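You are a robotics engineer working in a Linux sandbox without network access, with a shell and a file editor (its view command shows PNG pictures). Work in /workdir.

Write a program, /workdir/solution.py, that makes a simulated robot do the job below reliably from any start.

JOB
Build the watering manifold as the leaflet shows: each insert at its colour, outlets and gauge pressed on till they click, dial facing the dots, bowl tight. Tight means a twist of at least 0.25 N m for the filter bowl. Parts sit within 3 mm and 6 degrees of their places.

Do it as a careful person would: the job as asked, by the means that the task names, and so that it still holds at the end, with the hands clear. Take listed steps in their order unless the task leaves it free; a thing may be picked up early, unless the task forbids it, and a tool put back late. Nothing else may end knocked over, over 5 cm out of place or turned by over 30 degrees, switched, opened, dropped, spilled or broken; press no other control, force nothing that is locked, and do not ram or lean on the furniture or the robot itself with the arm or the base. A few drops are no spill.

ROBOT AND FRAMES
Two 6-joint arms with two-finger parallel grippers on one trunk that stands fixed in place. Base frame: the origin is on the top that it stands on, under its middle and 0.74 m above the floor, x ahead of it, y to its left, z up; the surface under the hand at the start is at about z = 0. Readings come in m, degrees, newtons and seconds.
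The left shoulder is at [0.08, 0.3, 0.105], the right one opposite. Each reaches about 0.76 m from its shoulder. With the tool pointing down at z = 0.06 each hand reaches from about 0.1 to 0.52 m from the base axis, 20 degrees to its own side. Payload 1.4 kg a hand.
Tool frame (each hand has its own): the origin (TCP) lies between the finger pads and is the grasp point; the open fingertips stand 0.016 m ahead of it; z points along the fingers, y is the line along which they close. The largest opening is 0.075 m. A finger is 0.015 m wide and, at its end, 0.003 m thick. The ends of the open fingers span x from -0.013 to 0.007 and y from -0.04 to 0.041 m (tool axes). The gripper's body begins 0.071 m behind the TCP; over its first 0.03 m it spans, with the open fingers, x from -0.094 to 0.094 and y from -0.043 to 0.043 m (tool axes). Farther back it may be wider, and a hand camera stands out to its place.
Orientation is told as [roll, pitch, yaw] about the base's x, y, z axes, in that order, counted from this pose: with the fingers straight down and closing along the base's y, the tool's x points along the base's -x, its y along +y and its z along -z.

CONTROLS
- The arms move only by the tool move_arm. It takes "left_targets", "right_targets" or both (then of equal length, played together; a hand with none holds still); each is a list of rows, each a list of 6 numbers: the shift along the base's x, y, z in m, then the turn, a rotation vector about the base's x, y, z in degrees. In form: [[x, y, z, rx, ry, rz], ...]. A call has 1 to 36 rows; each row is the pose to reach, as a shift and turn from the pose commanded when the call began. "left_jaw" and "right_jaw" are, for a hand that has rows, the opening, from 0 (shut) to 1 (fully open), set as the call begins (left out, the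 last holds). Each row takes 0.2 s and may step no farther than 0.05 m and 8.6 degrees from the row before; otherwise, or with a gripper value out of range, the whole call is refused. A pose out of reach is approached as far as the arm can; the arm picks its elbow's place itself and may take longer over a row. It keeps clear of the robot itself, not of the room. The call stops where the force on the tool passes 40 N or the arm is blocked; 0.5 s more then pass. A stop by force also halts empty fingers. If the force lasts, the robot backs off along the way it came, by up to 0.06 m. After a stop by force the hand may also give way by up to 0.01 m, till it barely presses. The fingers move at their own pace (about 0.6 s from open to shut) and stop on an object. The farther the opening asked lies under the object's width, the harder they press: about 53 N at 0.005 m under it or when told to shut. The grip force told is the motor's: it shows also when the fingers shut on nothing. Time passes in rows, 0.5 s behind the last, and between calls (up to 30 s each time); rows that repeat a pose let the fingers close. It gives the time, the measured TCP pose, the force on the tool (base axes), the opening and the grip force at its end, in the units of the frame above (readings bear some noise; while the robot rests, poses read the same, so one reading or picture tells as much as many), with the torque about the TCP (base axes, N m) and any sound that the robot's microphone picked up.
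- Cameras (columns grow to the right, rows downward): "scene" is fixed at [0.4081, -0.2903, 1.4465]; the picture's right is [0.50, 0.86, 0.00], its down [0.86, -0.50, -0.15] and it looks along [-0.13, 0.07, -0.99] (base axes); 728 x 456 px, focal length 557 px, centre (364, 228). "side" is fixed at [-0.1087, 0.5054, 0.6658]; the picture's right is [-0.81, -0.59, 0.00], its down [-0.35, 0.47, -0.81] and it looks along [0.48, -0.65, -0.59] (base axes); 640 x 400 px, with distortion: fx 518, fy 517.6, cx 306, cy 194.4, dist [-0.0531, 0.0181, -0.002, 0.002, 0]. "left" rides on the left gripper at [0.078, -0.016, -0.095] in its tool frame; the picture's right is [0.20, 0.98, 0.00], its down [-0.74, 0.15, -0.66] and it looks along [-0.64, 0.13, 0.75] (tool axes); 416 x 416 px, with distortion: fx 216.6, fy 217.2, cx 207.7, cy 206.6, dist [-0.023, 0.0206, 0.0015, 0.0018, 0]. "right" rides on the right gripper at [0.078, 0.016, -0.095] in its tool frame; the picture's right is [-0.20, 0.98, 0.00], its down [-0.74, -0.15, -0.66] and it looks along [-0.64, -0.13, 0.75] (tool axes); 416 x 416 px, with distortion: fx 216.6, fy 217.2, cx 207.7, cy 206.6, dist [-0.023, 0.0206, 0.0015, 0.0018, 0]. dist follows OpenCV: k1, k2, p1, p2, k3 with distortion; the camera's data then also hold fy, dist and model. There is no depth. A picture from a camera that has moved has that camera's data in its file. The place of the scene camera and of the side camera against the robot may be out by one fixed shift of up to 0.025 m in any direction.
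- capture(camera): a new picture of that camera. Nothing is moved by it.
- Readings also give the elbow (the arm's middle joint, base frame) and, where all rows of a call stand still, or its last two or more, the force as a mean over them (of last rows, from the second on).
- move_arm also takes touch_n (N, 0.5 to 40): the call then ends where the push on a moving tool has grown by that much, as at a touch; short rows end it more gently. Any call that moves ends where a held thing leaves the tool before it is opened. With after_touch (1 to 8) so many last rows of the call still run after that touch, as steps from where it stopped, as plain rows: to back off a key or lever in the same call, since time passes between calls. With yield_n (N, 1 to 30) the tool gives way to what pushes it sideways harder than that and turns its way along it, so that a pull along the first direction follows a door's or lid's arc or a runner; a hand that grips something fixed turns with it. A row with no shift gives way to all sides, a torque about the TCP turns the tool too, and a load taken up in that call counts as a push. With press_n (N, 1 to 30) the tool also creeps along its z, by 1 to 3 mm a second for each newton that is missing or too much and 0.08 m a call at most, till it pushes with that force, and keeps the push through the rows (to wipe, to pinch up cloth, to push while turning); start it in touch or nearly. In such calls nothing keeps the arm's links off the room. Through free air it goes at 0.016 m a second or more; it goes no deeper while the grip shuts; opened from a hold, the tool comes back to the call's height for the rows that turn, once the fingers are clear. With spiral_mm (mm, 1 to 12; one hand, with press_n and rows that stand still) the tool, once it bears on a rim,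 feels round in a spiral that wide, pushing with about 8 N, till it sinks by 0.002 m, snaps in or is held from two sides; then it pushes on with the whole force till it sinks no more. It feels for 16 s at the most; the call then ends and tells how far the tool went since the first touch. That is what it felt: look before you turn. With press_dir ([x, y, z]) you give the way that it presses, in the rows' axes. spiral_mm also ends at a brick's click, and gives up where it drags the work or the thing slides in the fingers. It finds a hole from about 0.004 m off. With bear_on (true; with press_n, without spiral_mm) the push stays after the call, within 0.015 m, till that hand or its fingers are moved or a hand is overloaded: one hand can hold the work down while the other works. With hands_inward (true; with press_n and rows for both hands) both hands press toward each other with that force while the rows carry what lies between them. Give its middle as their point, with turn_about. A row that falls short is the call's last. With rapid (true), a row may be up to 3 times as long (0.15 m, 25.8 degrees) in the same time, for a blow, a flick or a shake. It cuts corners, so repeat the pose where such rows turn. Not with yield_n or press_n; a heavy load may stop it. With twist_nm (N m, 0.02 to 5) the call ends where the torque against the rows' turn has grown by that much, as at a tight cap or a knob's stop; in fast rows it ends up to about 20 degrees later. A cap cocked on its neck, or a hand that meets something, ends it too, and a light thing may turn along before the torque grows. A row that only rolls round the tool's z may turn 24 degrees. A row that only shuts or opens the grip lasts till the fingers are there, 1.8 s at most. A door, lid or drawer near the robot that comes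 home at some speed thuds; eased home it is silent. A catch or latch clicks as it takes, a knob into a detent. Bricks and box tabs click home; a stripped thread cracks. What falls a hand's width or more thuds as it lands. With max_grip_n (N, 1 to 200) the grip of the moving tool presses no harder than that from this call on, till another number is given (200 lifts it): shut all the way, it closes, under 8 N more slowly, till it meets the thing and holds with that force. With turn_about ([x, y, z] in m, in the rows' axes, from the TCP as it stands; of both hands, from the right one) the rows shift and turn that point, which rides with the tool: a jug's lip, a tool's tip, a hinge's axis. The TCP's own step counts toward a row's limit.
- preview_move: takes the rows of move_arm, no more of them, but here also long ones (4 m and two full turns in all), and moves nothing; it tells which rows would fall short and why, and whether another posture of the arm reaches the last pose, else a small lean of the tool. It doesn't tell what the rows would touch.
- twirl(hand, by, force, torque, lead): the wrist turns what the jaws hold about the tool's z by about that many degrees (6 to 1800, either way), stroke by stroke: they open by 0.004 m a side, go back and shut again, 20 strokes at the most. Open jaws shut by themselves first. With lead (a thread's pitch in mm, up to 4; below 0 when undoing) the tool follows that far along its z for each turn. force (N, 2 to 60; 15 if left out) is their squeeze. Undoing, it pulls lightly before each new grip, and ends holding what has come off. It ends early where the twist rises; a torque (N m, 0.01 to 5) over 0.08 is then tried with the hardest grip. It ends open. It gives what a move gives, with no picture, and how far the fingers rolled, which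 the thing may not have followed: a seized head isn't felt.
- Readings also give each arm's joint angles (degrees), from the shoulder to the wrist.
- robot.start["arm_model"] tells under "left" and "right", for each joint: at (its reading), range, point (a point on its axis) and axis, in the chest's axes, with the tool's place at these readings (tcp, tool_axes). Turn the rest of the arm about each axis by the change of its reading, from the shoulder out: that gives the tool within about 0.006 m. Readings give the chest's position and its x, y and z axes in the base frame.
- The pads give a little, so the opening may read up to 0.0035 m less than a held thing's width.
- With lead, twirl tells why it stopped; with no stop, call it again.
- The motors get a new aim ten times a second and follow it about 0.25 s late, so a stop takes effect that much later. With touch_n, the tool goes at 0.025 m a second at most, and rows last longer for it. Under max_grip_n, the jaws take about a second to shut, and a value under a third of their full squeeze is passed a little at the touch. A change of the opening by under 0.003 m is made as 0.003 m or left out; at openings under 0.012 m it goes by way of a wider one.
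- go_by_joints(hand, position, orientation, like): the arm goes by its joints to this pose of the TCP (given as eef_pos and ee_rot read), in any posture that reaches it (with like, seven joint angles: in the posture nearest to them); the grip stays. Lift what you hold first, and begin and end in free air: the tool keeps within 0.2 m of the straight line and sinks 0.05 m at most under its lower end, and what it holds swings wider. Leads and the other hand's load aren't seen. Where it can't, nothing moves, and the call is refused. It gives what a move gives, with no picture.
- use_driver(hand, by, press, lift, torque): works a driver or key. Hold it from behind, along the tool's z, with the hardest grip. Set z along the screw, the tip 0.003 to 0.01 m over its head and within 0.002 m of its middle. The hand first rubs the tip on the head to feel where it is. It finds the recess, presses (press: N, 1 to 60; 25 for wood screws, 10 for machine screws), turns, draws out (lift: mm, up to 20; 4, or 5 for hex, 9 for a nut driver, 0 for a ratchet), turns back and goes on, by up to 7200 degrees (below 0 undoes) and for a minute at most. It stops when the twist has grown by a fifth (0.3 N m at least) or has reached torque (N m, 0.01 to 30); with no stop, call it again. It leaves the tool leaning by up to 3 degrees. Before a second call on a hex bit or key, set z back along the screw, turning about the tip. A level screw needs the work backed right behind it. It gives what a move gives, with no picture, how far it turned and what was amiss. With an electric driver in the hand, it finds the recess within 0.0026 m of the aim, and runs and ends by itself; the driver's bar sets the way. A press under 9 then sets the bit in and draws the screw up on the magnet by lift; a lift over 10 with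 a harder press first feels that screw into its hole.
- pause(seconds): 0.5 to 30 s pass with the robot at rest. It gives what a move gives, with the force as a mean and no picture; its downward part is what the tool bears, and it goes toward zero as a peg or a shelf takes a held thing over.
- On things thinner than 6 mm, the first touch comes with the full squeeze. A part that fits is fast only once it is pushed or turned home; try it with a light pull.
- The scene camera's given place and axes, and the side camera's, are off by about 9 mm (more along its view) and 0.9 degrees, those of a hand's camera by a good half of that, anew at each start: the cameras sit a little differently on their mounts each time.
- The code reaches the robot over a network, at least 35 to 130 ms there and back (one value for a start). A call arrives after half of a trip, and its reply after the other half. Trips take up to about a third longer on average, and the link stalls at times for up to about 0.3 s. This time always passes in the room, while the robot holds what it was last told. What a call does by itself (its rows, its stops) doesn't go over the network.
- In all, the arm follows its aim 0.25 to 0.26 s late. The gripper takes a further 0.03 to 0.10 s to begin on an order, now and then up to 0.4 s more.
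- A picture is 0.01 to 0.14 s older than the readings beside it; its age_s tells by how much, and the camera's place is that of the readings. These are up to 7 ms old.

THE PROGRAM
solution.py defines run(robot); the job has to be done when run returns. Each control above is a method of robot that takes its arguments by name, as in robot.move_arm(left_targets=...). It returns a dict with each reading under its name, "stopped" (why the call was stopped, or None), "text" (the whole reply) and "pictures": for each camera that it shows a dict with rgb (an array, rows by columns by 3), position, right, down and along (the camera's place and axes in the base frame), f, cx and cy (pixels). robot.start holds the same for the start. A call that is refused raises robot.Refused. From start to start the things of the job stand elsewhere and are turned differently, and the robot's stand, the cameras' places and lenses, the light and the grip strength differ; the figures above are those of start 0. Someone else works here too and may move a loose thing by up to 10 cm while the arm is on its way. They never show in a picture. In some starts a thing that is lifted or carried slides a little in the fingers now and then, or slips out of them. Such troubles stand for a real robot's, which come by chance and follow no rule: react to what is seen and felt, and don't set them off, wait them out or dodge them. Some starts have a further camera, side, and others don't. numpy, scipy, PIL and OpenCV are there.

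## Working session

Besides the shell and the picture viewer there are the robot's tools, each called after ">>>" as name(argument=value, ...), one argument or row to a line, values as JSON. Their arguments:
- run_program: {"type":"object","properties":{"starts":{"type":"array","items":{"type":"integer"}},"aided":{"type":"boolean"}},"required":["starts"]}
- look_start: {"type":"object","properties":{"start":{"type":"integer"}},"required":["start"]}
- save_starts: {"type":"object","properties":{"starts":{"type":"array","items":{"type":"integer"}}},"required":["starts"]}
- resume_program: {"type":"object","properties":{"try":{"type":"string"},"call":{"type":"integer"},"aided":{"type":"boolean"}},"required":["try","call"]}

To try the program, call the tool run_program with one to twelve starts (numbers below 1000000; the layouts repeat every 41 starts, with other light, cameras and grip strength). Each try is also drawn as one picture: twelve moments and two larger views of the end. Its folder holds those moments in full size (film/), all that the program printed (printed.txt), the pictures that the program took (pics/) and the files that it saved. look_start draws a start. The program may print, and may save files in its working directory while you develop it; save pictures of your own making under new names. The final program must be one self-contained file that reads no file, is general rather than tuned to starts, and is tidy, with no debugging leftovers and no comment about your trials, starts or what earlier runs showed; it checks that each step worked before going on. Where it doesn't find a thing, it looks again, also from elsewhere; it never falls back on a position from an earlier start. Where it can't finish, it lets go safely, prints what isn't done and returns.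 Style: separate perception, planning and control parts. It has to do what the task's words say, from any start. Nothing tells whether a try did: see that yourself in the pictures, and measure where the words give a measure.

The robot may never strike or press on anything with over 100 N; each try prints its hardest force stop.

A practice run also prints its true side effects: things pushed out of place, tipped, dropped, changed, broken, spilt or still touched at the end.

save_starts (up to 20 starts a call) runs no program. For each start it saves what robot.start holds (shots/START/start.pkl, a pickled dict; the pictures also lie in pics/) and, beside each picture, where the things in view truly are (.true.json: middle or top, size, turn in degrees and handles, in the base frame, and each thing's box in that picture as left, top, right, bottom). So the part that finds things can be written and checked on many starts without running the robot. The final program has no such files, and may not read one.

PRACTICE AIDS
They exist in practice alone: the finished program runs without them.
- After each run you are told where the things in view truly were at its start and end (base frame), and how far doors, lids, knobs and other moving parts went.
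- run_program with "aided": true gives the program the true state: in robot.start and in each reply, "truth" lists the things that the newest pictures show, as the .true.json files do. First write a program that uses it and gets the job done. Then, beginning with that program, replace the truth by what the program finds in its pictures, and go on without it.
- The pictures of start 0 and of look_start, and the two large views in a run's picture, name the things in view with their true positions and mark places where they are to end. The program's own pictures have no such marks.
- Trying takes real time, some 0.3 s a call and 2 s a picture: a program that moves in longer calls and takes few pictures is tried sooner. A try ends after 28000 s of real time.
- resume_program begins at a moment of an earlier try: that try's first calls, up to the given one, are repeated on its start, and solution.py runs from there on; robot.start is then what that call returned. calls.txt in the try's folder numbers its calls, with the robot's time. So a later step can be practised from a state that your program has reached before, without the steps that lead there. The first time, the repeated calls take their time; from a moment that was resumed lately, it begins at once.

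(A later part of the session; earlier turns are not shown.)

```bash
cd /workdir; sed -n 360,680p src/c_perception.py | cut -c1-170
```

```text
    outward = outward[shown] @ pose[:3, :3].T
    return marked_edges(view, world[shown], np.cross(pose[:3, 2], outward), outward, contrast[shown], reach)


def align_to_board(view, board, pivot, prior, reaches=(6, 4, 3, 2, 2), start=None):
    """Corrects the view's pose so that the board, which stands at its known pose, fits the picture."""
    fit = fit_pose([view], board_edges, board if start is None else start, prior,
                   place(inverse(board), pivot), reaches, board)
    fit.pose = board @ inverse(fit.pose) @ view.pose
    return fit


# ----- The fingers, which tell where a hand's camera sits on its mount. -----

def hide_gripper(view, tool, opening, margin=2):
    for sign in (-1, 1):
        for rows in (slice(0, 5), slice(4, 8), slice(7, None)):
            view.hide(place(tool, finger_points(sign, opening, rows)), margin)
    view.hide(place(tool, corners((-94, -65, -110), (8, 65, -56))), margin + 2)


def finger_marks(opening):
    """Edge points of both fingers in the tool frame, with tangent and outward direction."""
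    marks = []
    for sign in (-1, 1):
        z = FINGER_Z[1:-1]
        outer = np.c_[FINGER_FRONT + 0 * z, FINGER_THICK[1:-1], z]
        inner = np.c_[FINGER_BACK[1:7], pad_recess(z[:6]), z[:6]]
        tip = [(FINGER_FRONT, 0.6, FINGER_TIP), (FINGER_FRONT, 1.6, FINGER_TIP)]
        for line, outward, spacing in ((outer, (0, 1, 0), 2), (inner, (0, -1, 0), 3), (tip, (0, 0, 1), 0.25)):
            points, tangents = along((np.array(line) + (0, opening / 2, 0)) * (1, sign, 1), spacing)
            marks.append(np.c_[points, tangents, np.tile(np.multiply(outward, (1, sign, 1)), (len(points), 1))])
    return np.split(np.vstack(marks), 3, axis=1)


def find_camera_mount(pictures, nominal, opening):
    """The camera's pose in the tool frame, from pictures of the open fingers; None if unclear."""
    view = View({**pictures[0], "rgb": np.mean([p["rgb"] for p in pictures], axis=0)}, nominal)
    points, tangents, outward = finger_marks(opening)
    brightness = cv2.GaussianBlur(np.log(view.rgb.mean(2) + 20), (0, 0), 1)
    random, best = np.random.default_rng(0), np.zeros(3)
    for scatter in (6, 3, 1.5, 0.7):
        shifts = best + (random.normal(size=(600, 3)) * scatter * (0.7, 0.7, 1.4)) @ nominal[:3, :3].T
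        shifts[0] = best
        pixels = view.project(points + shifts[:, None])
        aside = 2 * unit(view.project(points + 0.1 * outward + shifts[:, None]) - pixels)
        steps = np.clip(sample(brightness, pixels + aside) - sample(brightness, pixels - aside), -0.2, 0.4)
        best = shifts[steps.sum(1).argmax()]

    def edges(seen, tool, reach):
        return marked_edges(seen, place(tool, points), tangents, outward, np.ones_like(points), reach)

    fit = fit_pose([view], edges, shift(*best), spread((3.5, 3.5, 6), 0.35, nominal), nominal[:3, 3],
                   (4, 3, 2, 2), np.eye(4))
    return inverse(fit.pose) @ nominal if fit.support > 0.7 * len(points) else None


def find_board(view):
    """The board's pose from an overview, in which it may stand anywhere on the bench."""
    about = BOARD.middle * (1, 1, 0)
    poses = [flat(330, -200, yaw) @ shift(*-about) for yaw in range(0, 360, 6)]
    pose = match(view, BOARD, poses, 360, 7)[0][1]
    pose = match(view, BOARD, [nudged(pose, (0, 0, 0, 0, 0, yaw), place(pose, about)) for yaw in range(-4, 5)], 12, 2.5)
    return fit_pose([view], board_edges, pose[0][1], spread((30, 30, 20), (0.7, 0.7, 10)), about, (3, 2, 1.5, 1.5))


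def sight_board(view, board, pivot, doubt):
    """The board as a hand camera shows it, if it is within doubt mm of its expected pose; else None."""
    local = place(inverse(board), pivot)
    prior = spread(doubt, doubt / 6 + 0.5)
    starts = [board]
    if doubt > 8:
        poses = [nudged(board, (0, 0, z, 0, 0, yaw), pivot) for z in (-10, 0, 10) for yaw in range(-10, 11, 2)]
        starts += [pose for _, pose in match(view, BOARD, poses, doubt, 3)[:4]]
    reaches = (9, 7, 5, 4, 3, 2, 2) if doubt > 8 else (5, 3, 2, 2)
    fit = max((fit_pose([view], board_edges, start, prior, local, reaches) for start in starts),
              key=lambda candidate: candidate.support)
    shown = (board_edges(view, fit.pose, 2).weights >= 0).sum()
    return fit if fit.support > max(60, 0.6 * shown) else None


class Calibration:
    """How an arm truly stands for given readings, learnt from sightings of the board.

    The unknowns are the joints' offsets, their sag under the arm's weight, the place of the
    arm's foot, and the camera's place on its mount.
    """
    GUESS = np.r_[np.zeros(6), 0.2, 1.0, 0.4, np.zeros(9)]
    DOUBT = np.r_[3, 3, 3, 4, 4, 4, 0.2, 0.4, 0.3, 10, 10, 1.5, 3.5, 3.5, 6, 0.35, 0.35, 0.35]

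    def __init__(self, side, mount):
        self.side, self.base_mount = side, mount
        self.values, self.doubt = self.GUESS.copy(), self.DOUBT.copy()
        self.sightings = []

    def set_mount(self, mount):
        self.base_mount = mount
        self.values[12:], self.doubt[12:] = 0, (0.8, 0.8, 0.8, 0.3, 0.3, 0.3)

    @property
    def mount(self):
        return nudged(self.base_mount, self.values[12:])

    def error(self, joints):
        upper, hand, bend = joints[..., 1] * RAD, joints[..., 1:4].sum(-1) * RAD, joints[..., 4] * RAD
        load = np.stack([np.sin(upper), np.sin(hand) * np.cos(bend), np.sin(bend) * np.cos(hand)], -1)
        return self.values[:6] + load * self.values[6:9] @ np.eye(6)[[1, 3, 4]]

    def tool(self, read):
        return shift(*self.values[9:12]) @ forward(self.side, read + self.error(read))

    def readings_for(self, tool):
        """The joint readings at which the tool has this pose."""
        joints = solve_joints(self.side, shift(*-self.values[9:12]) @ tool)
        return joints - self.error(joints - self.error(joints))

    def add(self, read, view, fit, pivot):
        noise = np.linalg.inv(fit.information + spread(30, 10)) + np.linalg.inv(spread(0.45, 0.25))
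        weight = np.linalg.cholesky(np.linalg.inv(noise)).T
        self.sightings.append((read, inverse(view.pose) @ fit.pose, pivot, weight))

    def solve(self, board, leading):
        """Fits the unknowns. The leading arm's swing defines the world, so it places the board too."""
        doubt = np.r_[self.doubt, (60, 60, 10) if leading else (1e-3,) * 3]
        if leading:
            doubt[[0, 9, 10]] = 1e-3

        def moved(scaled):
            step = scaled * doubt
            self.values = self.GUESS + step[:-3]
            return board @ flat(*step[-3:])

        def misfit(scaled):
            now, mount = moved(scaled), self.mount
            errors = [weight @ gap(now, self.tool(read) @ mount @ seen, pivot)
                      for read, seen, pivot, weight in self.sightings]
            return np.concatenate([scaled] + [error / (1 + error @ error / 30) ** 0.25 for error in errors])

        return moved(least_squares(misfit, np.r_[self.values - self.GUESS, 0, 0, 0] / doubt, xtol=1e-4, ftol=1e-4).x)


def hide_arm(view, side, joints, margin):
    """Hides the grey pixels on an arm's foot, links and hand; margin is in mm."""
    links = link_poses(side, joints)
    foot = ARM_BASE[side] * (1, 1, 0)
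    bends = [foot, links[1][:3, 3], links[2][:3, 3], place(links[2], (-60, 0, 60)), links[3][:3, 3], links[4][:3, 3]]
    ball = np.vstack([place(turn(axis, 90), circle(48 + margin, count=8)) for axis in range(3)])
    blocks = [np.vstack([a + ball, b + ball]) for a, b in zip(bends, bends[1:])]
    for pose, low, high in ((shift(*foot), (-38, -102, 0), (38, 102, 20)), (links[-1], (-95, -60, -166), (8, 60, -45)),
                            (links[-1], (-20, -45, -45), (8, 45, 16)), (links[-1], (0, -36, -135), (103, 36, -80))):
        blocks.append(place(pose, corners(np.subtract(low, margin), np.add(high, margin))))
    hide_grey(view, blocks)


def hide_grey(view, blocks):
    covered = np.zeros(view.open.shape, np.uint8)
    for points in blocks:
        if view.in_front(points).all():
            fill_hull(covered, view.project(points), 1)
    grey = np.max([view.evidence(material) for material in ("dark", "white", "steel", "glass")], axis=0) > -0.5
    view.open[(covered > 0) & (cv2.dilate(grey.astype(np.uint8), np.ones((3, 3), np.uint8)) > 0)] = 0


def hide_robot(view, postures, margin):
    for side, joints in postures.items():
        hide_arm(view, side, joints, margin)
    hide_grey(view, [np.vstack([circle(50 + margin, z, 12, MAST_X) for z in (low, low + 100)])
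                     for low in range(0, 1400, 100)])


# ----- Finding the things on the bench. -----

def find_large(view, kind, board):
    """The leaflet, the tool case or the hose, wherever it is around the board; None if it isn't seen."""
    shape, about = SHAPES[kind], place(board, BOARD.middle)
    yaws = {"leaflet": range(0, 360, 10), "case": range(0, 180, 10), "hose": [0]}[kind]
    options = match(view, shape, [flat(*about[:2], yaw) for yaw in yaws], 720, 10)
    if kind == "leaflet":
        options = [option for option in options if (option[1][:3, 3] - about) @ option[1][:3, 1] > 100] or options
    score, pose = match(view, shape, [options[0][1] @ turn(2, yaw) for yaw in range(-6, 7, 2)], 30, 4)[0]
    if score < {"leaflet": 30000, "case": 20000, "hose": 8000}[kind]:
        return None
    return Thing(kind, fit_shape([view], shape, pose, spread((10, 10, 0.1), (0.01, 0.01, 3))).pose)


def explain(view, thing, margin):
    """Hides the pixels on and around a known thing that have its colours."""
    if not view.in_front(thing.middle)[0]:
        return
    pad = circle(1.5 + margin * view.focal[0] / length(thing.middle - view.eye), count=8)[:, :2]
    for piece in visible_pieces(thing.shape, thing.pose, view.eye):
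        if piece.material in MATERIALS:
            covered = np.zeros(view.open.shape, np.uint8)
            fill_hull(covered, (view.project(place(thing.pose, piece.points))[:, None] + pad).reshape(-1, 2), 1)
            alike = np.max([view.evidence(name) for name in LOOKALIKES.get(piece.material, [piece.material])], axis=0)
            view.open[(covered > 0) & (cv2.dilate((alike > -0.3).astype(np.uint8), np.ones((2, 2))) > 0)] = 0
    if thing.kind == "leaflet":
        view.hide(thing.middle + 0.97 * (thing.points - thing.middle), 0)


LOOKALIKES = {"glass": ("glass", "white", "steel"), "steel": ("steel", "white", "glass", "dark"),
              "white": ("white", "steel"), "brass": ("brass", "yellow", "orange"), "paint": ("paint", "green"),
              "dark": ("dark", "steel"), "orange": ("orange", "red", "brass"), "red": ("red", "orange")}

# For each kind: the materials that give it away, the size of their patch, and the agreement that it needs.
TELLTALES = {
    "strip": (("wood",), 70, 1.0), "holder": (("wood",), 45, 1.0), "rest": (("wood",), 36, 1.0),
    "bowl": (("blue",), 50, 1.5), "ring": (("red",), 70, 1.2), "screen": (("orange",), 24, 0.8),
    "gauge": (("steel", "white"), 36, 0.6), "outlet": (("glass", "dark"), 28, 0.5),
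    **{colour: ((colour,), 14, 1.0) for colour in COLOURS},
}


def blobs(view, kind, area, count):
    """The likeliest points, just over the bench, for a thing of this kind."""
    materials, size, _ = TELLTALES[kind]
    (x0, y0), (x1, y1) = area
    grid = np.dstack(np.meshgrid(np.arange(x0, x1, size / 6), np.arange(y0, y1, size / 6), 18))
    evidence = np.max([view.evidence(material) for material in materials], axis=0)
    strength = sample(np.maximum(evidence, -0.5) * view.open, view.project(grid), 0)
    strength = cv2.GaussianBlur(strength * ((grid - view.eye) @ view.pose[:3, 2] > 40), (0, 0), 1.8)
    peaks = (strength >= cv2.dilate(strength, np.ones((9, 9), np.uint8))) & (strength > 0.3)
    return grid[peaks][np.argsort(-strength[peaks])[:count]]


def stances(kind):
    """The ways in which a thing rests on a level top, each with how common it is."""
    if kind not in PARTS or kind == "ring":
        return [(turn(2, yaw), 1) for yaw in range(0, {"strip": 180, "holder": 90}.get(kind, 1), 6)]
    yaws, tall = range(0, 360, 20), 2 * SHAPES[kind].middle[2]
    ways = [(turn(2, yaw), 1) for yaw in (yaws if kind == "gauge" else [0])]
    ways += [(lying(kind, 0, 0, yaw, 0, flip), 1) for yaw in yaws for flip in range(1 + (kind == "gauge"))]
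    if kind in (*COLOURS, "bowl"):
        ways.append((shift(z=tall) @ turn(0, 180), 0.85))
    if kind in COLOURS:
        ways += [(shift(z=3) @ turn(2, yaw) @ turn(1, 40), 0.85) for yaw in range(0, 360, 30)]
    return ways


def tops_under(point, things, margin):
    """The heights of the flat wooden tops that lie under a point, and of the bench if it shows there."""
    tops, bare = [], True
    for thing in things:
        if thing.kind in ("board", "strip", "holder"):
            solid = thing.solids[0]
            outside = (np.abs(place(inverse(solid.pose), point)) - solid.half)[:2].max()
            tops += [2 * solid.half[2]] * int(outside < margin)
            bare &= outside > -margin
    return tops + [0.0] * int(bare)


def sockets(kind, things):
    """The points at which a part's foot stands in the thing that is made for it."""
    points = []
    for thing in things:
        if thing.kind == "strip" and kind in COLOURS:
            points += [place(thing.pose, (x, 0, STRIP_FLOOR)) for x in STRIP_HOLES]
        if thing.kind == "holder" and kind == "gauge":
            points.append(place(thing.pose, (0, 0, HOLDER_FLOOR)))
    return points


@dataclass
class Sighting:
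    thing: Thing
    score: float


def sight_thing(view, kind, point, things):
    """The best reading of a thing of this kind that shows near the point."""
    size = length(np.ptp(SHAPES[kind].points, axis=0))
    pixel = length(view.eye - point) / view.focal[0]
    cell, reach = max(size / 36, 0.7 * pixel), 6 + size / (3 if kind == "strip" else 4)
    levels = [(z, False) for z in tops_under(point, things, 30)] if kind in PARTS else [(0.0, False)]
    levels += [(RING_REST, False)] * (kind == "ring")
    holes = [hole for hole in sockets(kind, things) if length((hole - point)[:2]) < 45]
    levels += [(hole[2], True) for hole in holes[:1]]
    best = Sighting(None, 0.0)
    for z, sunk in levels:
        shape = Thing(kind, np.eye(4), sunk).shape
        ways = [(shift(z=z) @ pose, share) for pose, share in stances(kind) if not sunk or lean(pose) < 1]
        middles = [place(pose, shape.middle) for pose, _ in ways]
        poses = [shift(*view.on_plane(view.project([point]), middle[2])[0] - middle) @ pose
                 for middle, (pose, _) in zip(middles, ways)]
        for (score, pose), (_, share) in zip(match(view, shape, poses, reach, cell, False), ways):
            thing = Thing(kind, pose, sunk)
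            if sunk:
                fits = min(length(hole - pose[:3, 3]) for hole in holes) < 3 + 1.5 * pixel
            else:
                fits = kind not in PARTS or z in (RING_REST, *tops_under(thing.middle, things, pixel))
            score *= share * (1.1 if sunk or z == RING_REST else 0.85 if z else 1)
            if fits and score > best.score:
                best = Sighting(thing, score)
    if best.thing is not None and len(stances(kind)) > 1:
        thing = best.thing
        turned = [nudged(thing.pose, (0, 0, 0, 0, 0, yaw), thing.middle) for yaw in (0, -3, 3, -6, 6, -9, 9)]
        thing.pose = match(view, thing.shape, turned, 2 * cell, cell)[0][1]
    return best


def find_things(view, wanted, known, area):
    """Finds up to so many things of each wanted kind, the plainest first, and hides them in the view."""
    found = []
    sightings = [sight_thing(view, kind, point, known)
                 for kind, count in wanted.items() for point in blobs(view, kind, area, count + 3)]
    for sighting in sorted(sightings, key=lambda seen: -seen.score):
        thing = sighting.thing
        if thing is None or sum(other.kind == thing.kind for other in found) >= wanted[thing.kind]:
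            continue
        thing.quality, thing.share = agreement(view, thing.shape, thing.pose)
        if thing.share > 0.5 and thing.quality > TELLTALES[thing.kind][2]:
            found.append(thing)
            explain(view, thing, 1.5)
    return found
```

```bash
cd /workdir; cat src/d_planning.py src/e_control.py
```

```text
# ======================================================================================
# Planning
# ======================================================================================

class Room:
    """The solids that an arm has to keep clear of."""

    def __init__(self, solids):
        poses = np.array([solid.pose for solid in solids])
        self.axes, self.centres = poses[:, :3, :3], poses[:, :3, 3]
        self.half = np.array([solid.half for solid in solids], float)
        self.is_round = np.array([solid.is_round for solid in solids])
        self.extent = (np.abs(self.axes) @ self.half[..., None])[..., 0]

    def gaps(self, points, margins=0.0, enough=25.0):
        """The least gap between the points and each solid that is near them."""
        low, high = ((points.T - margins).min(1) - enough, (points.T + margins).max(1) + enough)
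        near = ((self.centres + self.extent > low) & (self.centres - self.extent < high)).all(1)
        local = np.abs((points - self.centres[near, None]) @ self.axes[near])
        is_round = self.is_round[near]
        local[is_round, :, 0] = np.hypot(local[is_round, :, 0], local[is_round, :, 1])
        local[is_round, :, 1] = -1e3
        beyond = local - self.half[near, None]
        distance = length(np.maximum(beyond, 0)) + np.minimum(beyond.max(2), 0)
        return np.r_[(distance - margins).min(1), enough]


# ----- The room that the robot takes. -----

def lattice(low, high, spacing):
    """Points on the faces of a box."""
    lines = [np.linspace(a, b, int(np.ceil((b - a) / spacing)) + 1) for a, b in zip(low, high)]
    points = np.array(list(itertools.product(*lines)))
    return points[(np.isclose(points, low) | np.isclose(points, high)).any(1)]


@functools.lru_cache(maxsize=None)
def hand_points(side, narrowest, widest):
    """Points of the hand in the tool frame, for a range of openings, and a margin for each."""
    points = []
    for z in (16, 13, 9, 4, -2, -9, -17, -26, -38, -51, -64):
        back = max(-7 - (FINGER_TIP - z) * 88 / 67, -95)
        outer = widest / 2 + np.interp(-z, -FINGER_Z, FINGER_THICK)
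        for x in np.linspace(back, 7, int((7 - back) / (4.5 + (FINGER_TIP - z) / 8)) + 2):
            points += [(x, sign * y, z) for sign in (-1, 1) for y in {narrowest / 2, widest / 2, outer}]
    aside = 16 if side == "right" else -16
    camera = [(x, aside + y, z) for x, z in ((86, -86), (101, -108), (90, -125), (62, -102), (35, -115))
              for y in (-18, 0, 18)]
    points = np.vstack([points, lattice((-92, -45, -130), (4, 45, -71), 20), camera])
    return points, 1 + 6 * np.minimum((FINGER_TIP - points[:, 2]) / 90, 1)


def limb_points(links):
    """Centres of balls of LIMB_RADIUS that hold the forearm and the wrist."""
    elbow, crank = links[2][:3, 3], place(links[2], (-60, 0, 60))
    return np.vstack([elbow, np.linspace(crank, links[3][:3, 3], 4), links[4][:3, 3], place(links[5], (0, 0, 30))])


LIMB_RADIUS = 42.0


def to_segment(points, start, end):
    line = end - start
    return length(points - start - np.outer(np.clip((points - start) @ line / (line @ line), 0, 1), line))


def stand_solids():
    """The arms' feet and the mast between them."""
    solids = [Solid(shift(MAST_X, 0, 35), np.array([55.0, 55, 35]), True),
              Solid(shift(MAST_X, 0, 500), np.array([35.0, 35, 500]), True)]
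    for x, y, _ in ARM_BASE.values():
        solids += [Solid(shift(x, y, 10), np.array([42.0, 105, 12])),
                   Solid(shift(x, y, 70), np.array([58.0, 58, 70]), True)]
    return solids


def arm_solids(side, joints):
    links = link_poses(side, joints)
    balls = np.vstack([np.linspace(links[1][:3, 3], links[2][:3, 3], 4), limb_points(links)])
    return [Solid(shift(*ball), np.full(3, LIMB_RADIUS + 12), True) for ball in balls] + [
        Solid(links[-1] @ shift(-44, 0, -57), np.array([62.0, 70, 83])),
        Solid(links[-1] @ shift(60, 0, -105), np.array([55.0, 45, 35]))]


def clearances(arm, room, joints, hand):
    """Height of the hand over the bench, and the gaps of hand and arm to the room and to itself."""
    links = link_poses(arm.side, joints + arm.calibration.error(joints))
    local, margins = hand
    foot = arm.calibration.values[9:12]
    points, limbs = place(links[-1], local), limb_points(links)
    own = min(to_segment(points, links[1][:3, 3], links[2][:3, 3]).min(), to_segment(points, *limbs[[1, 4]]).min())
    gaps = np.r_[room.gaps(points + foot, margins), room.gaps(limbs + foot, LIMB_RADIUS), own - LIMB_RADIUS]
    return min((points[:, 2] - margins).min(), limbs[:, 2].min() - LIMB_RADIUS) + foot[2], gaps


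# ----- Routes through free air. -----

def raised(arm, joints, hand, height):
    """Joints that hold the hand's lowest point at the height, straight up if the arm can."""
    tool = arm.calibration.tool(joints)
    if place(tool, hand[0])[:, 2].min() >= height:
        return joints
    outward = unit((tool[:3, 3] - ARM_BASE[arm.side]) * (1, 1, 0))
    for tilt, back in sorted(itertools.product(range(0, 61, 5), range(0, 151, 25)), key=lambda way: way[0] + way[1] / 2):
        pose = nudged(tool, np.r_[-back * outward, tilt * np.cross(outward, UP)])
        option = arm.joints_for(shift(z=height - place(pose, hand[0])[:, 2].min()) @ pose)
        if joint_margin(option) > 1:
            return option
    return joints


def is_free(arm, room, path, hand, wanted):
    """Whether the path keeps the wanted gap, or near its ends the gap that it has there."""
    steps = [path[0]]
    for start, end in zip(path, path[1:]):
        count = int(np.abs((end - start) * (1, 1, 1, 0.6, 0.5, 0.3)).max() / 2.5) + 1
        steps += list(np.linspace(start, end, count + 1)[1:])
    run = np.r_[0, np.cumsum(np.abs(np.diff(steps, axis=0)).max(1))]

    def least(joints):
        height, gaps = clearances(arm, room, joints, hand)
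        return min(height, gaps.min())

    needed = np.minimum(wanted, np.minimum(least(steps[0]) + run / 2, least(steps[-1]) + (run[-1] - run) / 2) - 3)
    order = np.random.default_rng(0).permutation(len(steps))
    return all(least(steps[k]) >= needed[k] for k in order)


def plan_route(arm, room, goal, hand, cruise=95.0):
    """Joint waypoints from where the arm is to the goal: up, across and down. None if there is none."""
    start, random = arm.joints, np.random.default_rng(0)
    for wanted in (18, 8):
        for height in cruise + np.array([0, 35, 70, 120, 180]):
            first, last = raised(arm, start, hand, height), raised(arm, goal, hand, height)
            path = [start, first, raised(arm, (first + last) / 2, hand, height), last, goal]
            if is_free(arm, room, path, hand, wanted):
                return path[1:]
        for scatter in np.linspace(5, 40, 120):
            first, last = (raised(arm, end, hand, random.uniform(0, cruise + 60)) for end in (start, goal))
            middle = np.clip((first + last) / 2 + random.normal(size=6) * scatter, JOINT_LOW + 3, JOINT_HIGH - 3)
            path = [start, first, raised(arm, middle, hand, cruise), last, goal]
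            if is_free(arm, room, path, hand, wanted):
                return path[1:]
    return None


# ----- Places to look from. -----

def viewpoints(arm, room, point, distances, hand, floor=70.0):
    """Joint angles that show the point in the open part of the hand's picture, the handiest first."""
    radial = heading(point - ARM_BASE[arm.side])
    options = list(itertools.product(distances, range(-105, 106, 15), range(-45, 36, 10), (-25, 0, 25)))
    mount = arm.calibration.mount
    tools = np.array([hand_pose((0, 0, 0), radial + yaw, pitch) @ turn(0, roll) for _, yaw, pitch, roll in options])
    sights = tools[:, :3, :3] @ mount[:3, :3] @ unit(np.array([0.03, -0.42, 1]))
    eyes = point - sights * np.array(options)[:, :1]
    tools[:, :3, 3] = eyes - tools[:, :3, :3] @ mount[:3, 3]
    joints = arm.joints_for(tools)
    cost = (np.array(options)[:, 0] / 60 + 9 * (1 + sights[:, 2]) + length((joints - arm.joints) / 90)
            + np.abs(np.array(options)[:, 3]) / 50)
    for k in np.argsort(np.where(joint_margin(joints) > 3, cost, np.inf))[:(joint_margin(joints) > 3).sum()]:
        height, gaps = clearances(arm, room, joints[k], hand)
        ray = point - np.outer(np.arange(25, options[k][0], 8), sights[k])
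        if height > floor and gaps.min() > 20 and room.gaps(ray).min() > 6:
            yield joints[k]


# ----- Grasps, and chains of them that bring a part to its place. -----

@dataclass(eq=False)
class Grasp:
    """hold is the part's pose in the tool frame; tilt is the hand's against the part's axis."""
    hold: np.ndarray
    width: float
    opening: float
    tilt: float
    cost: float


TIP, PAD, DEEP, DEEPEST = (1, 12.5), (-1, 10), (-5, 0), (-9, -14)
TILTS = (0, -12, -24, -34, -42, -50, -58, 12, 24, 34, 40, 46, 54, -70, -90, -110, 70, 90, 110)
# For each part: width, turn about its axis, and where on the axis which spot of the pads goes.
GRIPS = {
    **dict.fromkeys(COLOURS, [(17, 0, 20, PAD), (17, 0, 21, TIP), (17, 0, 24, TIP)]),
    "outlet": [(30, 0, 26, PAD), (30, 0, 30, PAD), (30, 0, 22, DEEP)],
    "ring": [(56, 0, 4.5, (0, 13)), (56, 0, 5.5, (3, 14.5))],
    "screen": [(24, 0, 56, PAD), (24, 0, 42, PAD)],
    "bowl": [(49, 0, 52, PAD), (49, 0, 50, DEEP), (49, 0, 45, DEEPEST)],
    "gauge": [(20, spin, 45, PAD) for spin in (0, 180)]
             + [(44, spin, 45, pad) for spin in (90, -90) for pad in (PAD, TIP)],
}


@functools.lru_cache(maxsize=None)
def grasps_for(kind):
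    grasps = []
    for rank, (width, spin, height, (x, z)) in enumerate(GRIPS[kind]):
        for tilt, (slack, extra) in itertools.product(TILTS, ((13, 0), (7, 0.8))):
            tool = flat(0, 0, spin, height) @ DOWN @ turn(1, tilt) @ shift(-x, 0, -z)
            grasps.append(Grasp(inverse(tool), width, width + slack, tilt, extra + 0.1 * rank))
    return grasps


@dataclass(eq=False)
class Station:
    """A way for a part to rest. Any of the poses will do; the hand comes and goes from rise mm above."""
    poses: np.ndarray
    rise: float = 25.0
    cost: float = 0.0
    max_tilt: float = 180.0
    seat: object = None


def spins(kind, pose):
    """The poses that look the same as this one."""
    return np.array([pose @ turn(2, angle) for angle in ([0] if kind == "gauge" else range(0, 360, 15))])


@dataclass
class Transfer:
    """One pick and one put, each as the pose of the tool."""
    arm: object
    grasp: Grasp
    pick: np.ndarray
    put: np.ndarray
    station: Station


def posture_costs(arm, station, grasps):
    """For each grasp and pose of a station: the tool's pose, the joints and how awkward they are."""
    tools = station.poses[None] @ np.array([inverse(grasp.hold) for grasp in grasps])[:, None]
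    joints = arm.joints_for(tools)
    margin = np.minimum(joint_margin(joints), joint_margin(arm.joints_for(shift(z=station.rise) @ tools)))
    tilts = np.array([[grasp.tilt] for grasp in grasps])
    cost = 1.5 * np.exp(-margin / 4) + np.abs(joints[..., 5]) / 400 + 3 * np.abs(tools[..., 2, 1])
    if station.seat is not None:
        cost = cost + np.abs(tilts) / 60 + np.maximum(-tilts - 20, 0) / 25
    possible = (margin > 1.5) & (tools[..., 2, 2] < -0.4) & (np.abs(tools[..., 2, 1]) < 0.5)
    return tools, joints, np.where(possible & (np.abs(tilts) <= station.max_tilt), cost, np.inf)


def plan_transfers(kind, stations, arms, rooms, arm_costs, give=0.0):
    """The first transfer of the best chain from the first station to the last, or None.

    The chain is chosen by the cost of the postures; its clearances are then checked, and it
    is chosen anew until all its links have been checked. The hand may overlap things by give.
    """
    grasps = grasps_for(kind)
    holds = list(itertools.product(range(len(arms)), range(len(grasps))))
    postures = [[posture_costs(arm, station, grasps) for arm in arms] for station in stations]
    costs = np.array([np.concatenate([cost.min(1) for _, _, cost in row]) for row in postures])
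    hold_costs = np.array([2 + arm_costs[a] + grasps[g].cost for a, g in holds])
    rest_costs = np.array([station.cost for station in stations])
    checked = {}

    def check(node, hold):
        a, g = holds[hold]
        tools, joints, cost = (table[g] for table in postures[node][a])
        hand = hand_points(arms[a].side, grasps[g].width, grasps[g].opening)
        costs[node, hold], checked[node, hold] = np.inf, None
        for k in np.argsort(cost):
            if cost[k] >= costs[node, hold] - 0.1:
                break
            height, gaps = clearances(arms[a], rooms[a], joints[k], hand)
            total = cost[k] + np.exp(-gaps / 4).sum()
            if height > -0.3 - give / 3 and gaps.min() > -give and total < costs[node, hold]:
                costs[node, hold], checked[node, hold] = total, tools[k]

    while True:
        to_go = np.r_[np.full(len(stations) - 1, np.inf), 0]
        for _ in range(4):
            putting = costs + (to_go + rest_costs)[:, None]
            putting[0] = np.inf
            picking = costs + hold_costs + putting.min(0)
            to_go[:-1] = picking.min(1)[:-1]
        if np.isinf(to_go[0]):
            return None
        node, links = 0, []
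        while node != len(stations) - 1 and len(links) < 10:
            hold = picking[node].argmin()
            links += [(node, hold), (putting[:, hold].argmin(), hold)]
            node = links[-1][0]
        unchecked = [link for link in links if link not in checked]
        if not unchecked:
            a, g = holds[links[0][1]]
            return Transfer(arms[a], grasps[g], checked[links[0]], checked[links[1]], stations[links[1][0]])
        for link in set(unchecked):
            check(*link)


# ======================================================================================
# Control
# ======================================================================================

PLAY = np.array([0.4, 0.5, 0.5, 0.25, 0.3, 0.3])    # how far each joint trails its command
BACKLASH = 0.16                                     # of the swing joint, unseen by its reading
ROW_SHIFT, ROW_TURN, CALL_ROWS = 42.0, 7.5, 36


def told_tool(reply, side):
    pose = shift(*np.array(reply[f"{side}_eef_pos"]) * 1000)
    pose[:3, :3] = Rotation.from_euler("xyz", reply[f"{side}_ee_rot"], degrees=True).as_matrix()
    return pose @ DOWN


class Arm:
    """One arm with its hand and camera. Poses are true ones, by way of the calibration."""

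    def __init__(self, robot, side):
        self.robot, self.side = robot, side
        self.read, self.slack = None, 0.0
        self.note(robot.start)
        self.aim = self.read
        picture = robot.start["pictures"][side]
        self.calibration = Calibration(side, inverse(told_tool(robot.start, side)) @ told_camera(picture))

    def note(self, reply):
        read = solve_joints(self.side, told_tool(reply, self.side))
        if np.isnan(read).any():
            swing, shoulder, _, elbow, wrist, bend, roll = reply[f"{self.side}_joint angles"]
            sign = 1 if self.side == "right" else -1
            read = np.array([sign * swing, shoulder, elbow, wrist, sign * (bend - 90), sign * roll])
        if self.read is not None:
            self.slack = np.clip(self.slack - (read[0] - self.read[0]), -BACKLASH, BACKLASH)
        self.read, self.reply = read, reply
        self.opening = reply[f"{self.side}_opening"] * 1000
        self.force = np.array(reply[f"{self.side}_contact_force"])
        return reply

    @property
    def joints(self):
        return self.read + (self.slack, 0, 0, 0, 0, 0)

    @property
    def tool(self):
        return self.calibration.tool(self.joints)

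    def joints_for(self, tool):
        return self.calibration.readings_for(tool)

    def send(self, rows, jaw=None, **options):
        """Plays rows of shifts (mm) and turns, counted from the commanded pose."""
        arguments = {f"{self.side}_targets": (np.array(rows, float) * (0.001, 0.001, 0.001, 1, 1, 1)).tolist()}
        if jaw is not None:
            arguments[f"{self.side}_jaw"] = float(np.clip(jaw / FULL_OPENING, 0, 1))
        return self.note(self.robot.move_arm(**arguments, **options))

    def follow(self, path, **options):
        """Runs the joints through the path, leading each by its play. False if it was stopped."""
        steps = np.diff([self.joints, *path], axis=0)
        aims = [self.aim, *(path + PLAY * np.tanh(steps / 0.15))]
        poses = [forward(self.side, aim) for aim in self.paced(aims)]
        while len(poses) > 1:
            reply = self.send([gap(poses[0], pose) for pose in poses[1:CALL_ROWS + 1]], **options)
            poses = poses[CALL_ROWS:]
            if reply["stopped"] or any("out of reach" in key for key in reply):
                self.aim = self.read
                return False
        self.aim = aims[-1]
        return True

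    def paced(self, aims):
        """The aims, with as many in between as the limits of a row ask for."""
        paced = [aims[0]]
        for start, end in zip(aims, aims[1:]):
            for count in itertools.count(1):
                steps = np.linspace(start, end, count + 1)
                poses = [forward(self.side, step) for step in steps]
                gaps = np.array([gap(a, b) for a, b in zip(poses, poses[1:])])
                if length(gaps[:, :3]).max() < ROW_SHIFT and length(gaps[:, 3:]).max() < ROW_TURN:
                    break
            paced += list(steps[1:])
        return paced

    def line(self, goal, step=15.0, **options):
        """Moves the tool straight to the goal. False if it was stopped or can't get there."""
        start = self.tool
        way = gap(start, goal)
        count = int(max(length(way[:3]) / step, length(way[3:]) / 6)) + 1
        path = [self.joints_for(nudged(start, way * k / count)) for k in range(1, count + 1)]
        return joint_margin(np.array(path)).min() > -2 and self.follow(path, **options)

    def settle(self, goal, within=0.7, point=(0, 0, 0), tries=6):
        """Corrects the pose until a point of the tool is within so many mm of its goal."""
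        weights = np.array([1, 1, 0.4, 0.7, 0.7, 0.4])
        for _ in range(tries):
            tool = self.tool
            miss = gap(tool, goal, point) * weights
            if length(miss) < within:
                return True
            effect = np.array([gap(tool, self.calibration.tool(self.joints + 0.1 * step), point) * 10 * weights
                               for step in np.eye(6)])
            self.follow([self.joints + np.linalg.solve(effect @ effect.T + 0.2 * np.eye(6), effect @ miss)])
        return False

    def grip(self, opening, **options):
        self.send([np.zeros(6)] * 2, opening, **options)
        return self.opening

    def look(self):
        picture = self.robot.capture(camera=self.side)["pictures"][self.side]
        view = View(picture, self.tool @ self.calibration.mount)
        view.picture = picture
        hide_gripper(view, self.tool, self.opening)
        return view
```

```bash
cd /workdir; cat x0.py x2.py d2.py t8.py build.py
```

```text
import sys,pickle,os,time
np.set_printoptions(precision=2,suppress=True,linewidth=170)
class Spy:
    def __init__(s,r): s.r=r;s.start=r.start;s.Refused=r.Refused;s.log=[];s.n=0;s.t=0
    def __getattr__(s,name):
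        f=getattr(s.r,name)
        def g(**kw):
            out=f(**kw);s.n+=1;s.t=out.get('t',s.t)
            s.log.append((name,kw,{k:v for k,v in out.items() if k not in('pictures',)}))
            if 'truth' in out and out['truth']: s.truth=out['truth']
            ex={k:v for k,v in out.items() if not k.startswith(('stopped in','left_','right_','chest','right joints','left joints')) and k not in('text','truth','pictures','t','taken','stops so far') and v is not None}
            if ex: print('    #',s.n,name,ex)
            return out
        return g
def calibrate(robot,side='right',board=None,n=9):
    arm=Arm(robot,side);lead=board is None
    if lead:
        p=robot.start['pictures']['scene'];b=find_board(View(p,told_camera(p))).pose;board=flat(*b[:2,3],heading(b[:,0]))
    cal=arm.calibration;m=find_camera_mount([robot.start['pictures'][side]],cal.mount,arm.opening);print('mount',None if m is None else gap(cal.mount,m))
    if m is not None: cal.set_mount(m)
    rng=np.random.default_rng(1);C=[]
    for i in range(3000):
        aim=place(board,(rng.uniform(-200,80),-10,30));rad=heading(aim-ARM_BASE[side])
        T=hand_pose((0,0,0),rad+rng.uniform(-100,100),rng.uniform(-40,35))@turn(0,rng.uniform(-30,30))
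        T[:3,3]=aim-place(T@cal.mount,np.array([0,-.3,1])*rng.uniform(170,290))
        q=arm.joints_for(T)
        if joint_margin(q)>5 and place(T,np.vstack([corners((-94,-60,-70),(110,60,-100)),[[0,40,16],[0,-40,16]]]))[:,2].min()>125 and T[0,3]<480 and T[1,3]<60: C.append(q)
    C=np.array(C);first=np.argmin(np.abs(C[:,4])+np.abs(C[:,5])+np.abs(C[:,1:4].sum(1)-165));ch=[first];W=np.array([1.5,1,1,1,1.5,.6])
    while len(ch)<n: ch.append(np.argmax(np.min([length((C-C[c])*W) for c in ch],0)))
    order=[ch.pop(0)]
    while ch: k=min(ch,key=lambda c:length(C[c]-C[order[-1]]));ch.remove(k);order.append(k)
    for i,c in enumerate(order):
        mid=(arm.joints+C[c])/2
        for k in range(20):
            if min(forward(side,a+(b-a)*s)[2,3] for a,b in((arm.joints,mid),(mid,C[c])) for s in np.linspace(.2,1,5))>125:break
            mid=mid-(0,2,2,0,0,0)
        arm.follow([mid,C[c]]);v=arm.look();T=arm.tool;piv=v.on_plane([v.centre-(0,60)],30)[0]
        f=sight_board(v,board,piv,70 if len(cal.sightings)<1 else 25 if len(cal.sightings)<4 else 10)
        if f is None: print(i,'none');continue
        loc=place(inverse(board),piv);print(i,C[c].round(),f.support,gap(board,f.pose,loc));cal.add(arm.joints,v,f,loc);board=cal.solve(board,lead)
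    print('cal',cal.values,board[:2,3],heading(board[:,0]),'t',robot.t)
    return arm,board
def hop(arm,T,z=130):
    q=arm.joints_for(T);mid=(arm.joints+q)/2
    for k in range(30):
        if forward(arm.side,mid)[2,3]>z:break
        mid=mid-(0,2,2,0,0,0)
    return arm.follow([mid,q])
def run(robot):
    sys.stdout=open('out.txt','w',1);robot=Spy(robot)
    try: main(robot)
    except Exception:
        import traceback;print(traceback.format_exc())
    pickle.dump(robot.log,open('calls.pkl','wb'))
PIC=[0]
def show(v,items,tag):
    PIC[0]+=1;cv2.imwrite('p%02d_%s.png'%(PIC[0],tag),overlay(v,items,1.5));pickle.dump((v.picture,v.pose,items),open('p%02d_%s.pkl'%(PIC[0],tag),'wb'))
def radial(P,side='right'): return heading(np.asarray(P)-ARM_BASE[side])
def reachable(arm,P,yaw,pitch,m=3):
    for d in range(0,60,3):
        T=hand_pose(P,yaw,pitch);ax=np.cross(UP,unit((P-ARM_BASE[arm.side])*(1,1,0)));T=nudged(T,np.r_[0,0,0,-ax*d])
        if joint_margin(arm.joints_for(T))>m: return T
def locate(arm,kind,c,lying,reach=30,z=0,spin=0):
    S=SHAPES[kind];v=arm.look()
    poses=[resting(kind,*c[:2],a,spin) for a in range(0,360,10)] if lying else [flat(*c[:2],0,z)]
    s,P=match(v,S,poses,reach,1)[0];f=fit_shape([v],S,P,spread((10,10,.7),(.3,.3,10)))
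    print('locate',kind,place(f.pose,S.middle),f.support,np.round(agreement(v,S,f.pose),2));show(v,[(S,f.pose)],'find');return f.pose
def inhand(arm,kind,grip):
    S=SHAPES[kind];v=arm.look();T=arm.tool;f=fit_shape([v],S,T@grip,spread((2,.4,2),(1,4,1),T),reaches=(6,4,3,2,2))
    g=inverse(T)@f.pose;print('in hand',gap(grip,g,S.middle),f.support,'open',arm.opening);show(v,[(S,f.pose)],'hand');return g
def resight(arm,board,P,hide=None):
    v=arm.look()
    if hide is not None: v.hide(hide,4)
    f=sight_board(v,board,P,5)
    if f is None: print('no sight');return board
    print('sight',gap(board,f.pose,place(inverse(board),P)),f.support);return f.pose
def find(robot,name,k=0): return np.array([t for t in robot.start['truth'] if name in t['name']][k]['centre'])*1000+(-15,2,0)
def say(arm,tag): print(tag,'F',arm.force,'T',arm.reply[arm.side+'_ft_torque'],'open %.1f'%arm.opening,'t',arm.reply['t'])
def main(robot):
    arm,board=calibrate(robot);pickle.dump((arm.calibration,board,robot.n),open('cal.pkl','wb'))
    for colour,off,how in(('red',(0,0),'plain'),('yellow',(1.5,0),'plain'),('blue',(0,2.5),'spiral'),('white',(0,0),'touch'),('green',(0,0),'plain')):
        print('=====',colour,off,how,'call',robot.n);S=SHAPES[colour];c=find(robot,colour);pitch=0 if colour=='red' else -20 if colour!='green' else -25
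        G=hand_pose((c[0],c[1],28),radial(c),pitch);A=shift(z=30)@G@shift(z=-30)
        hop(arm,reachable(arm,A[:3,3]+(0,0,40),radial(c),pitch));arm.line(A);arm.grip(36)
        P=locate(arm,colour,c,False);P[2,3]=0
        G=hand_pose(place(P,(0,0,17)),radial(c),pitch)@shift(z=-13)
        arm.line(G@shift(z=-22));arm.settle(G@shift(z=-22),1.2);arm.line(G);arm.settle(G,1.2);print('at',gap(G,arm.tool))
        arm.grip(0);say(arm,'grip');grip=inverse(arm.tool)@P;grip[1,3]=0;arm.line(shift(z=50)@arm.tool);grip=inhand(arm,colour,grip)
        X=PORT_X[COLOURS.index(colour)];port=place(board,(X,0,PORT_TOP))
        def goal(B,dz,o=(0,0)):
            part=B@shift(X+o[0],o[1],PORT_TOP+dz);T=part@inverse(grip);spin=wrap(radial(port)+180-heading(T[:,0]));return part@turn(2,spin)@inverse(grip)
        hop(arm,goal(board,30),135);grip=inhand(arm,colour,grip);arm.line(goal(board,6));B=resight(arm,board,port,place(arm.tool@grip,S.points))
        n=robot.n;ok=arm.settle(goal(B,2.5,off),.7,grip[:3,3],8);print('settled',ok,robot.n-n,place(inverse(B),(arm.tool@grip)[:3,3])-(X,0,0))
        B=resight(arm,board,port,place(arm.tool@grip,S.points));where=lambda:place(inverse(B),(arm.tool@grip)[:3,3])-(X,0,0);print('foot',where())
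        if how=='spiral':
            r=arm.send([np.zeros(6)]*2,press_n=8,spiral_mm=4,press_dir=[0,0,-1]);arm.aim=arm.read
        elif how=='touch': arm.line(goal(B,-16,off),3,touch_n=6)
        else:
            for dz in(-2,-7,-12,-16): arm.line(goal(B,dz,off),3);print(dz,'foot',where(),arm.force)
        print('foot',where());say(arm,'down');inhand(arm,colour,grip);arm.grip(30);arm.line(shift(z=30)@arm.tool)
        v=arm.look();f=fit_shape([v],S,B@shift(X,0,43),spread((1,1,5),2));show(v,[(S,f.pose)],'done');print('seat',place(inverse(B),f.pose[:3,3])-(X,0,0),f.support)
import pickle,json,time,cv2,numpy as np
from sol import *
from mont import mont
np.set_printoptions(precision=2,suppress=True,linewidth=170)
def gam(im,g=.7): return (255*(np.clip(im,0,255)/255.)**g).astype(np.uint8)
def start(k): return pickle.load(open(f'shots/{k}/start.pkl','rb'))
def truth(k): return json.load(open(f'shots/{k}/pics/000_scene.true.json'))['things']
KIND={'barbed outlet':'outlet','filter screen':'screen','seal ring':'ring','filter bowl':'bowl','pressure gauge':'gauge','insert strip':'strip','tool case':'case','ring rest':'rest','coiled garden hose':'hose',**{c+' flow insert':c for c in COLOURS}}
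def overlay(view,items,sc=2,box=None,col=(255,0,255)):
    x0,y0,x1,y1=box or (0,0,*view.size)
    src=gam(view.rgb[...,::-1]*(.75+.25*view.open[...,None]))
    im=cv2.warpAffine(src,np.array([[sc,0,-x0*sc+(sc-1)/2],[0,sc,-y0*sc+(sc-1)/2]],float),(int((x1-x0)*sc),int((y1-y0)*sc)),flags=cv2.INTER_CUBIC)
    for shape,pose in items:
        for p in visible_pieces(shape,pose,view.eye):
            u=(view.project(place(pose,p.points))-[x0,y0]+.5)*sc-.5
            h=cv2.convexHull(np.clip(u,-3000,3000).astype(np.float32))[:,0];h=np.vstack([h,h[:1]])
            run=np.r_[0,np.cumsum(length(np.diff(h,axis=0)))];s=np.arange(0,min(run[-1],8000),5)
            for a,b in zip(np.interp(s,run,h[:,0]),np.interp(s,run,h[:,1])):
                if 0<=a<im.shape[1]-1 and 0<=b<im.shape[0]-1: im[int(round(b)),int(round(a))]=col
    return im
def crop(view,shape,pose,px=240,items=(),minr=14):
    u=view.project(place(pose,shape.points));c=(u.min(0)+u.max(0))/2;r=max((u.max(0)-u.min(0)).max()*.75,minr)
    im=overlay(view,[(shape,pose),*items],px/(2*r),(c[0]-r,c[1]-r,c[0]+r,c[1]+r));return cv2.resize(im,(px,px))
def caps(run,cam=None):
    L=pickle.load(open(f'runs/{run}/log.pkl','rb'))
    return [(t[2],r['pictures'][t[1]]) for t,r in L if t[0]=='cap' and cam in(None,t[1])]
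def told(r,side):
    P=shift(*np.array(r[side+'_eef_pos'])*1000);P[:3,:3]=Rotation.from_euler('xyz',r[side+'_ee_rot'],degrees=True).as_matrix();return P@DOWN
def resting(kind,x,y,yaw,how,z=0):
    S=SHAPES[kind]
    if how=='up': return flat(x,y,yaw,z)
    r=np.abs(S.points[:,1]).max()
    return flat(x,y,yaw,r)@turn(1,90)@turn(2,how if not isinstance(how,str) else 0)@shift(z=-S.middle[2])
def plot(x,y,t,sc=60,w=300,h=200,line=False,c=None):
    im=np.full((h,w,3),255,np.uint8);x0,x1=np.min(x),np.max(x)+1e-9
    for k in(-1,0,1):cv2.line(im,(0,int(h/2-k*sc)),(w,int(h/2-k*sc)),(180,180,180))
    for yy,col in zip(np.atleast_2d(y),[(200,0,0),(0,0,220),(0,150,0)]):
        P=np.c_[10+(w-20)*(np.array(x)-x0)/(x1-x0),h/2-sc*np.array(yy)].astype(np.int32)
        for p in P: cv2.circle(im,tuple(map(int,p)),2,col,-1)
        if line: cv2.polylines(im,[P],False,col)
    cv2.putText(im,t+' %.1f..%.1f'%(x0,x1),(3,12),0,.4,(0,0,0));cv2.rectangle(im,(0,0),(w-1,h-1),(0,0,0));return im
def robot_hide(v,S,margin=5):
    for side in('left','right'):
        q=solve_joints(side,told_tool(S,side));hide_arm(v,side,q,margin)
from d2 import *
import os,sys
def scene_world(k):
    S=start(k);p=S['pictures']['scene'];v=View(p,told_camera(p));b=find_board(v).pose;board=flat(*b[:2,3],heading(b[:,0]));v.pose=board@inverse(b)@v.pose
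    hide_robot(v,{s:solve_joints(s,told_tool(S,s)) for s in('left','right')},30)
    known=[Thing('board',board)];explain(v,known[0],1)
    for kind in('leaflet','case','hose'):
        t=find_large(v,kind,board)
        if t: known.append(t);explain(v,t,8)
    area=((-60,-780),(760,330))
    known+=find_things(v,{'strip':1,'holder':1},known,area);known+=find_things(v,PARTS,known,area);known+=find_things(v,{'rest':1},known,area)
    return v,known
if __name__=='__main__':
    ims=[];W={};Q={}
    for k in range(41):
        t0=time.time();v,known=scene_world(k);W[k]=known;T=[t for t in truth(k) if KIND.get(t['name']) in PARTS];P=[t for t in known if t.kind in PARTS]
        off=np.median([t.middle-np.array(u['centre'])*1000 for t in P for u in T if KIND[u['name']]==t.kind and t.kind!='outlet'],0);off[2]=0;msg='';used=set()
        for u in T:
            c=np.array(u['centre'])*1000+off;m=[t for t in P if t.kind==KIND[u['name']] and length((t.middle-c)[:2])<22]
            if not m: msg+=' MISS '+KIND[u['name']];continue
            t=m[0];used.add(t);Q.setdefault(t.kind,[]).append(t.quality)
            if abs(t.middle[2]-c[2])>4 or abs(lean(t.pose)-u['tilt'])>20: msg+=' pose %s(%d/%d z%d/%d)'%(t.kind,lean(t.pose),u['tilt'],t.middle[2],c[2])
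        for t in P:
            if t not in used: msg+=' FALSE %s %.1f/%.1f'%(t.kind,t.quality,t.share)
        print(k,'%.1fs'%(time.time()-t0),'no:',[x for x in('leaflet','case','hose','strip','holder') if x not in[t.kind for t in known]],msg)
        cv2.imwrite(f'v/s{k}.png',overlay(v,[(t.shape,t.pose) for t in known],1.1,col=(255,0,255)))
    print({k:np.percentile(q,[0,10,50]).round(1).tolist() for k,q in Q.items()});pickle.dump(W,open('worlds.pkl','wb'))
import glob,sys,os
def source():
    s=''.join(open(f).read() for f in sorted(glob.glob('/workdir/src/*.py')))
    return s.replace('#MAT\n',open('/workdir/materials.txt').read())
if __name__=='__main__':
    s=source();open('/workdir/sol.py','w').write(s)
    if len(sys.argv)>1:
        open('/workdir/solution.py','w').write(s if sys.argv[1]=='final' else "import sys\nsys.path.insert(0,'/workdir')\nfrom d2 import *\n"+''.join(open('/workdir/'+f).read() for f in sys.argv[1:]))
```

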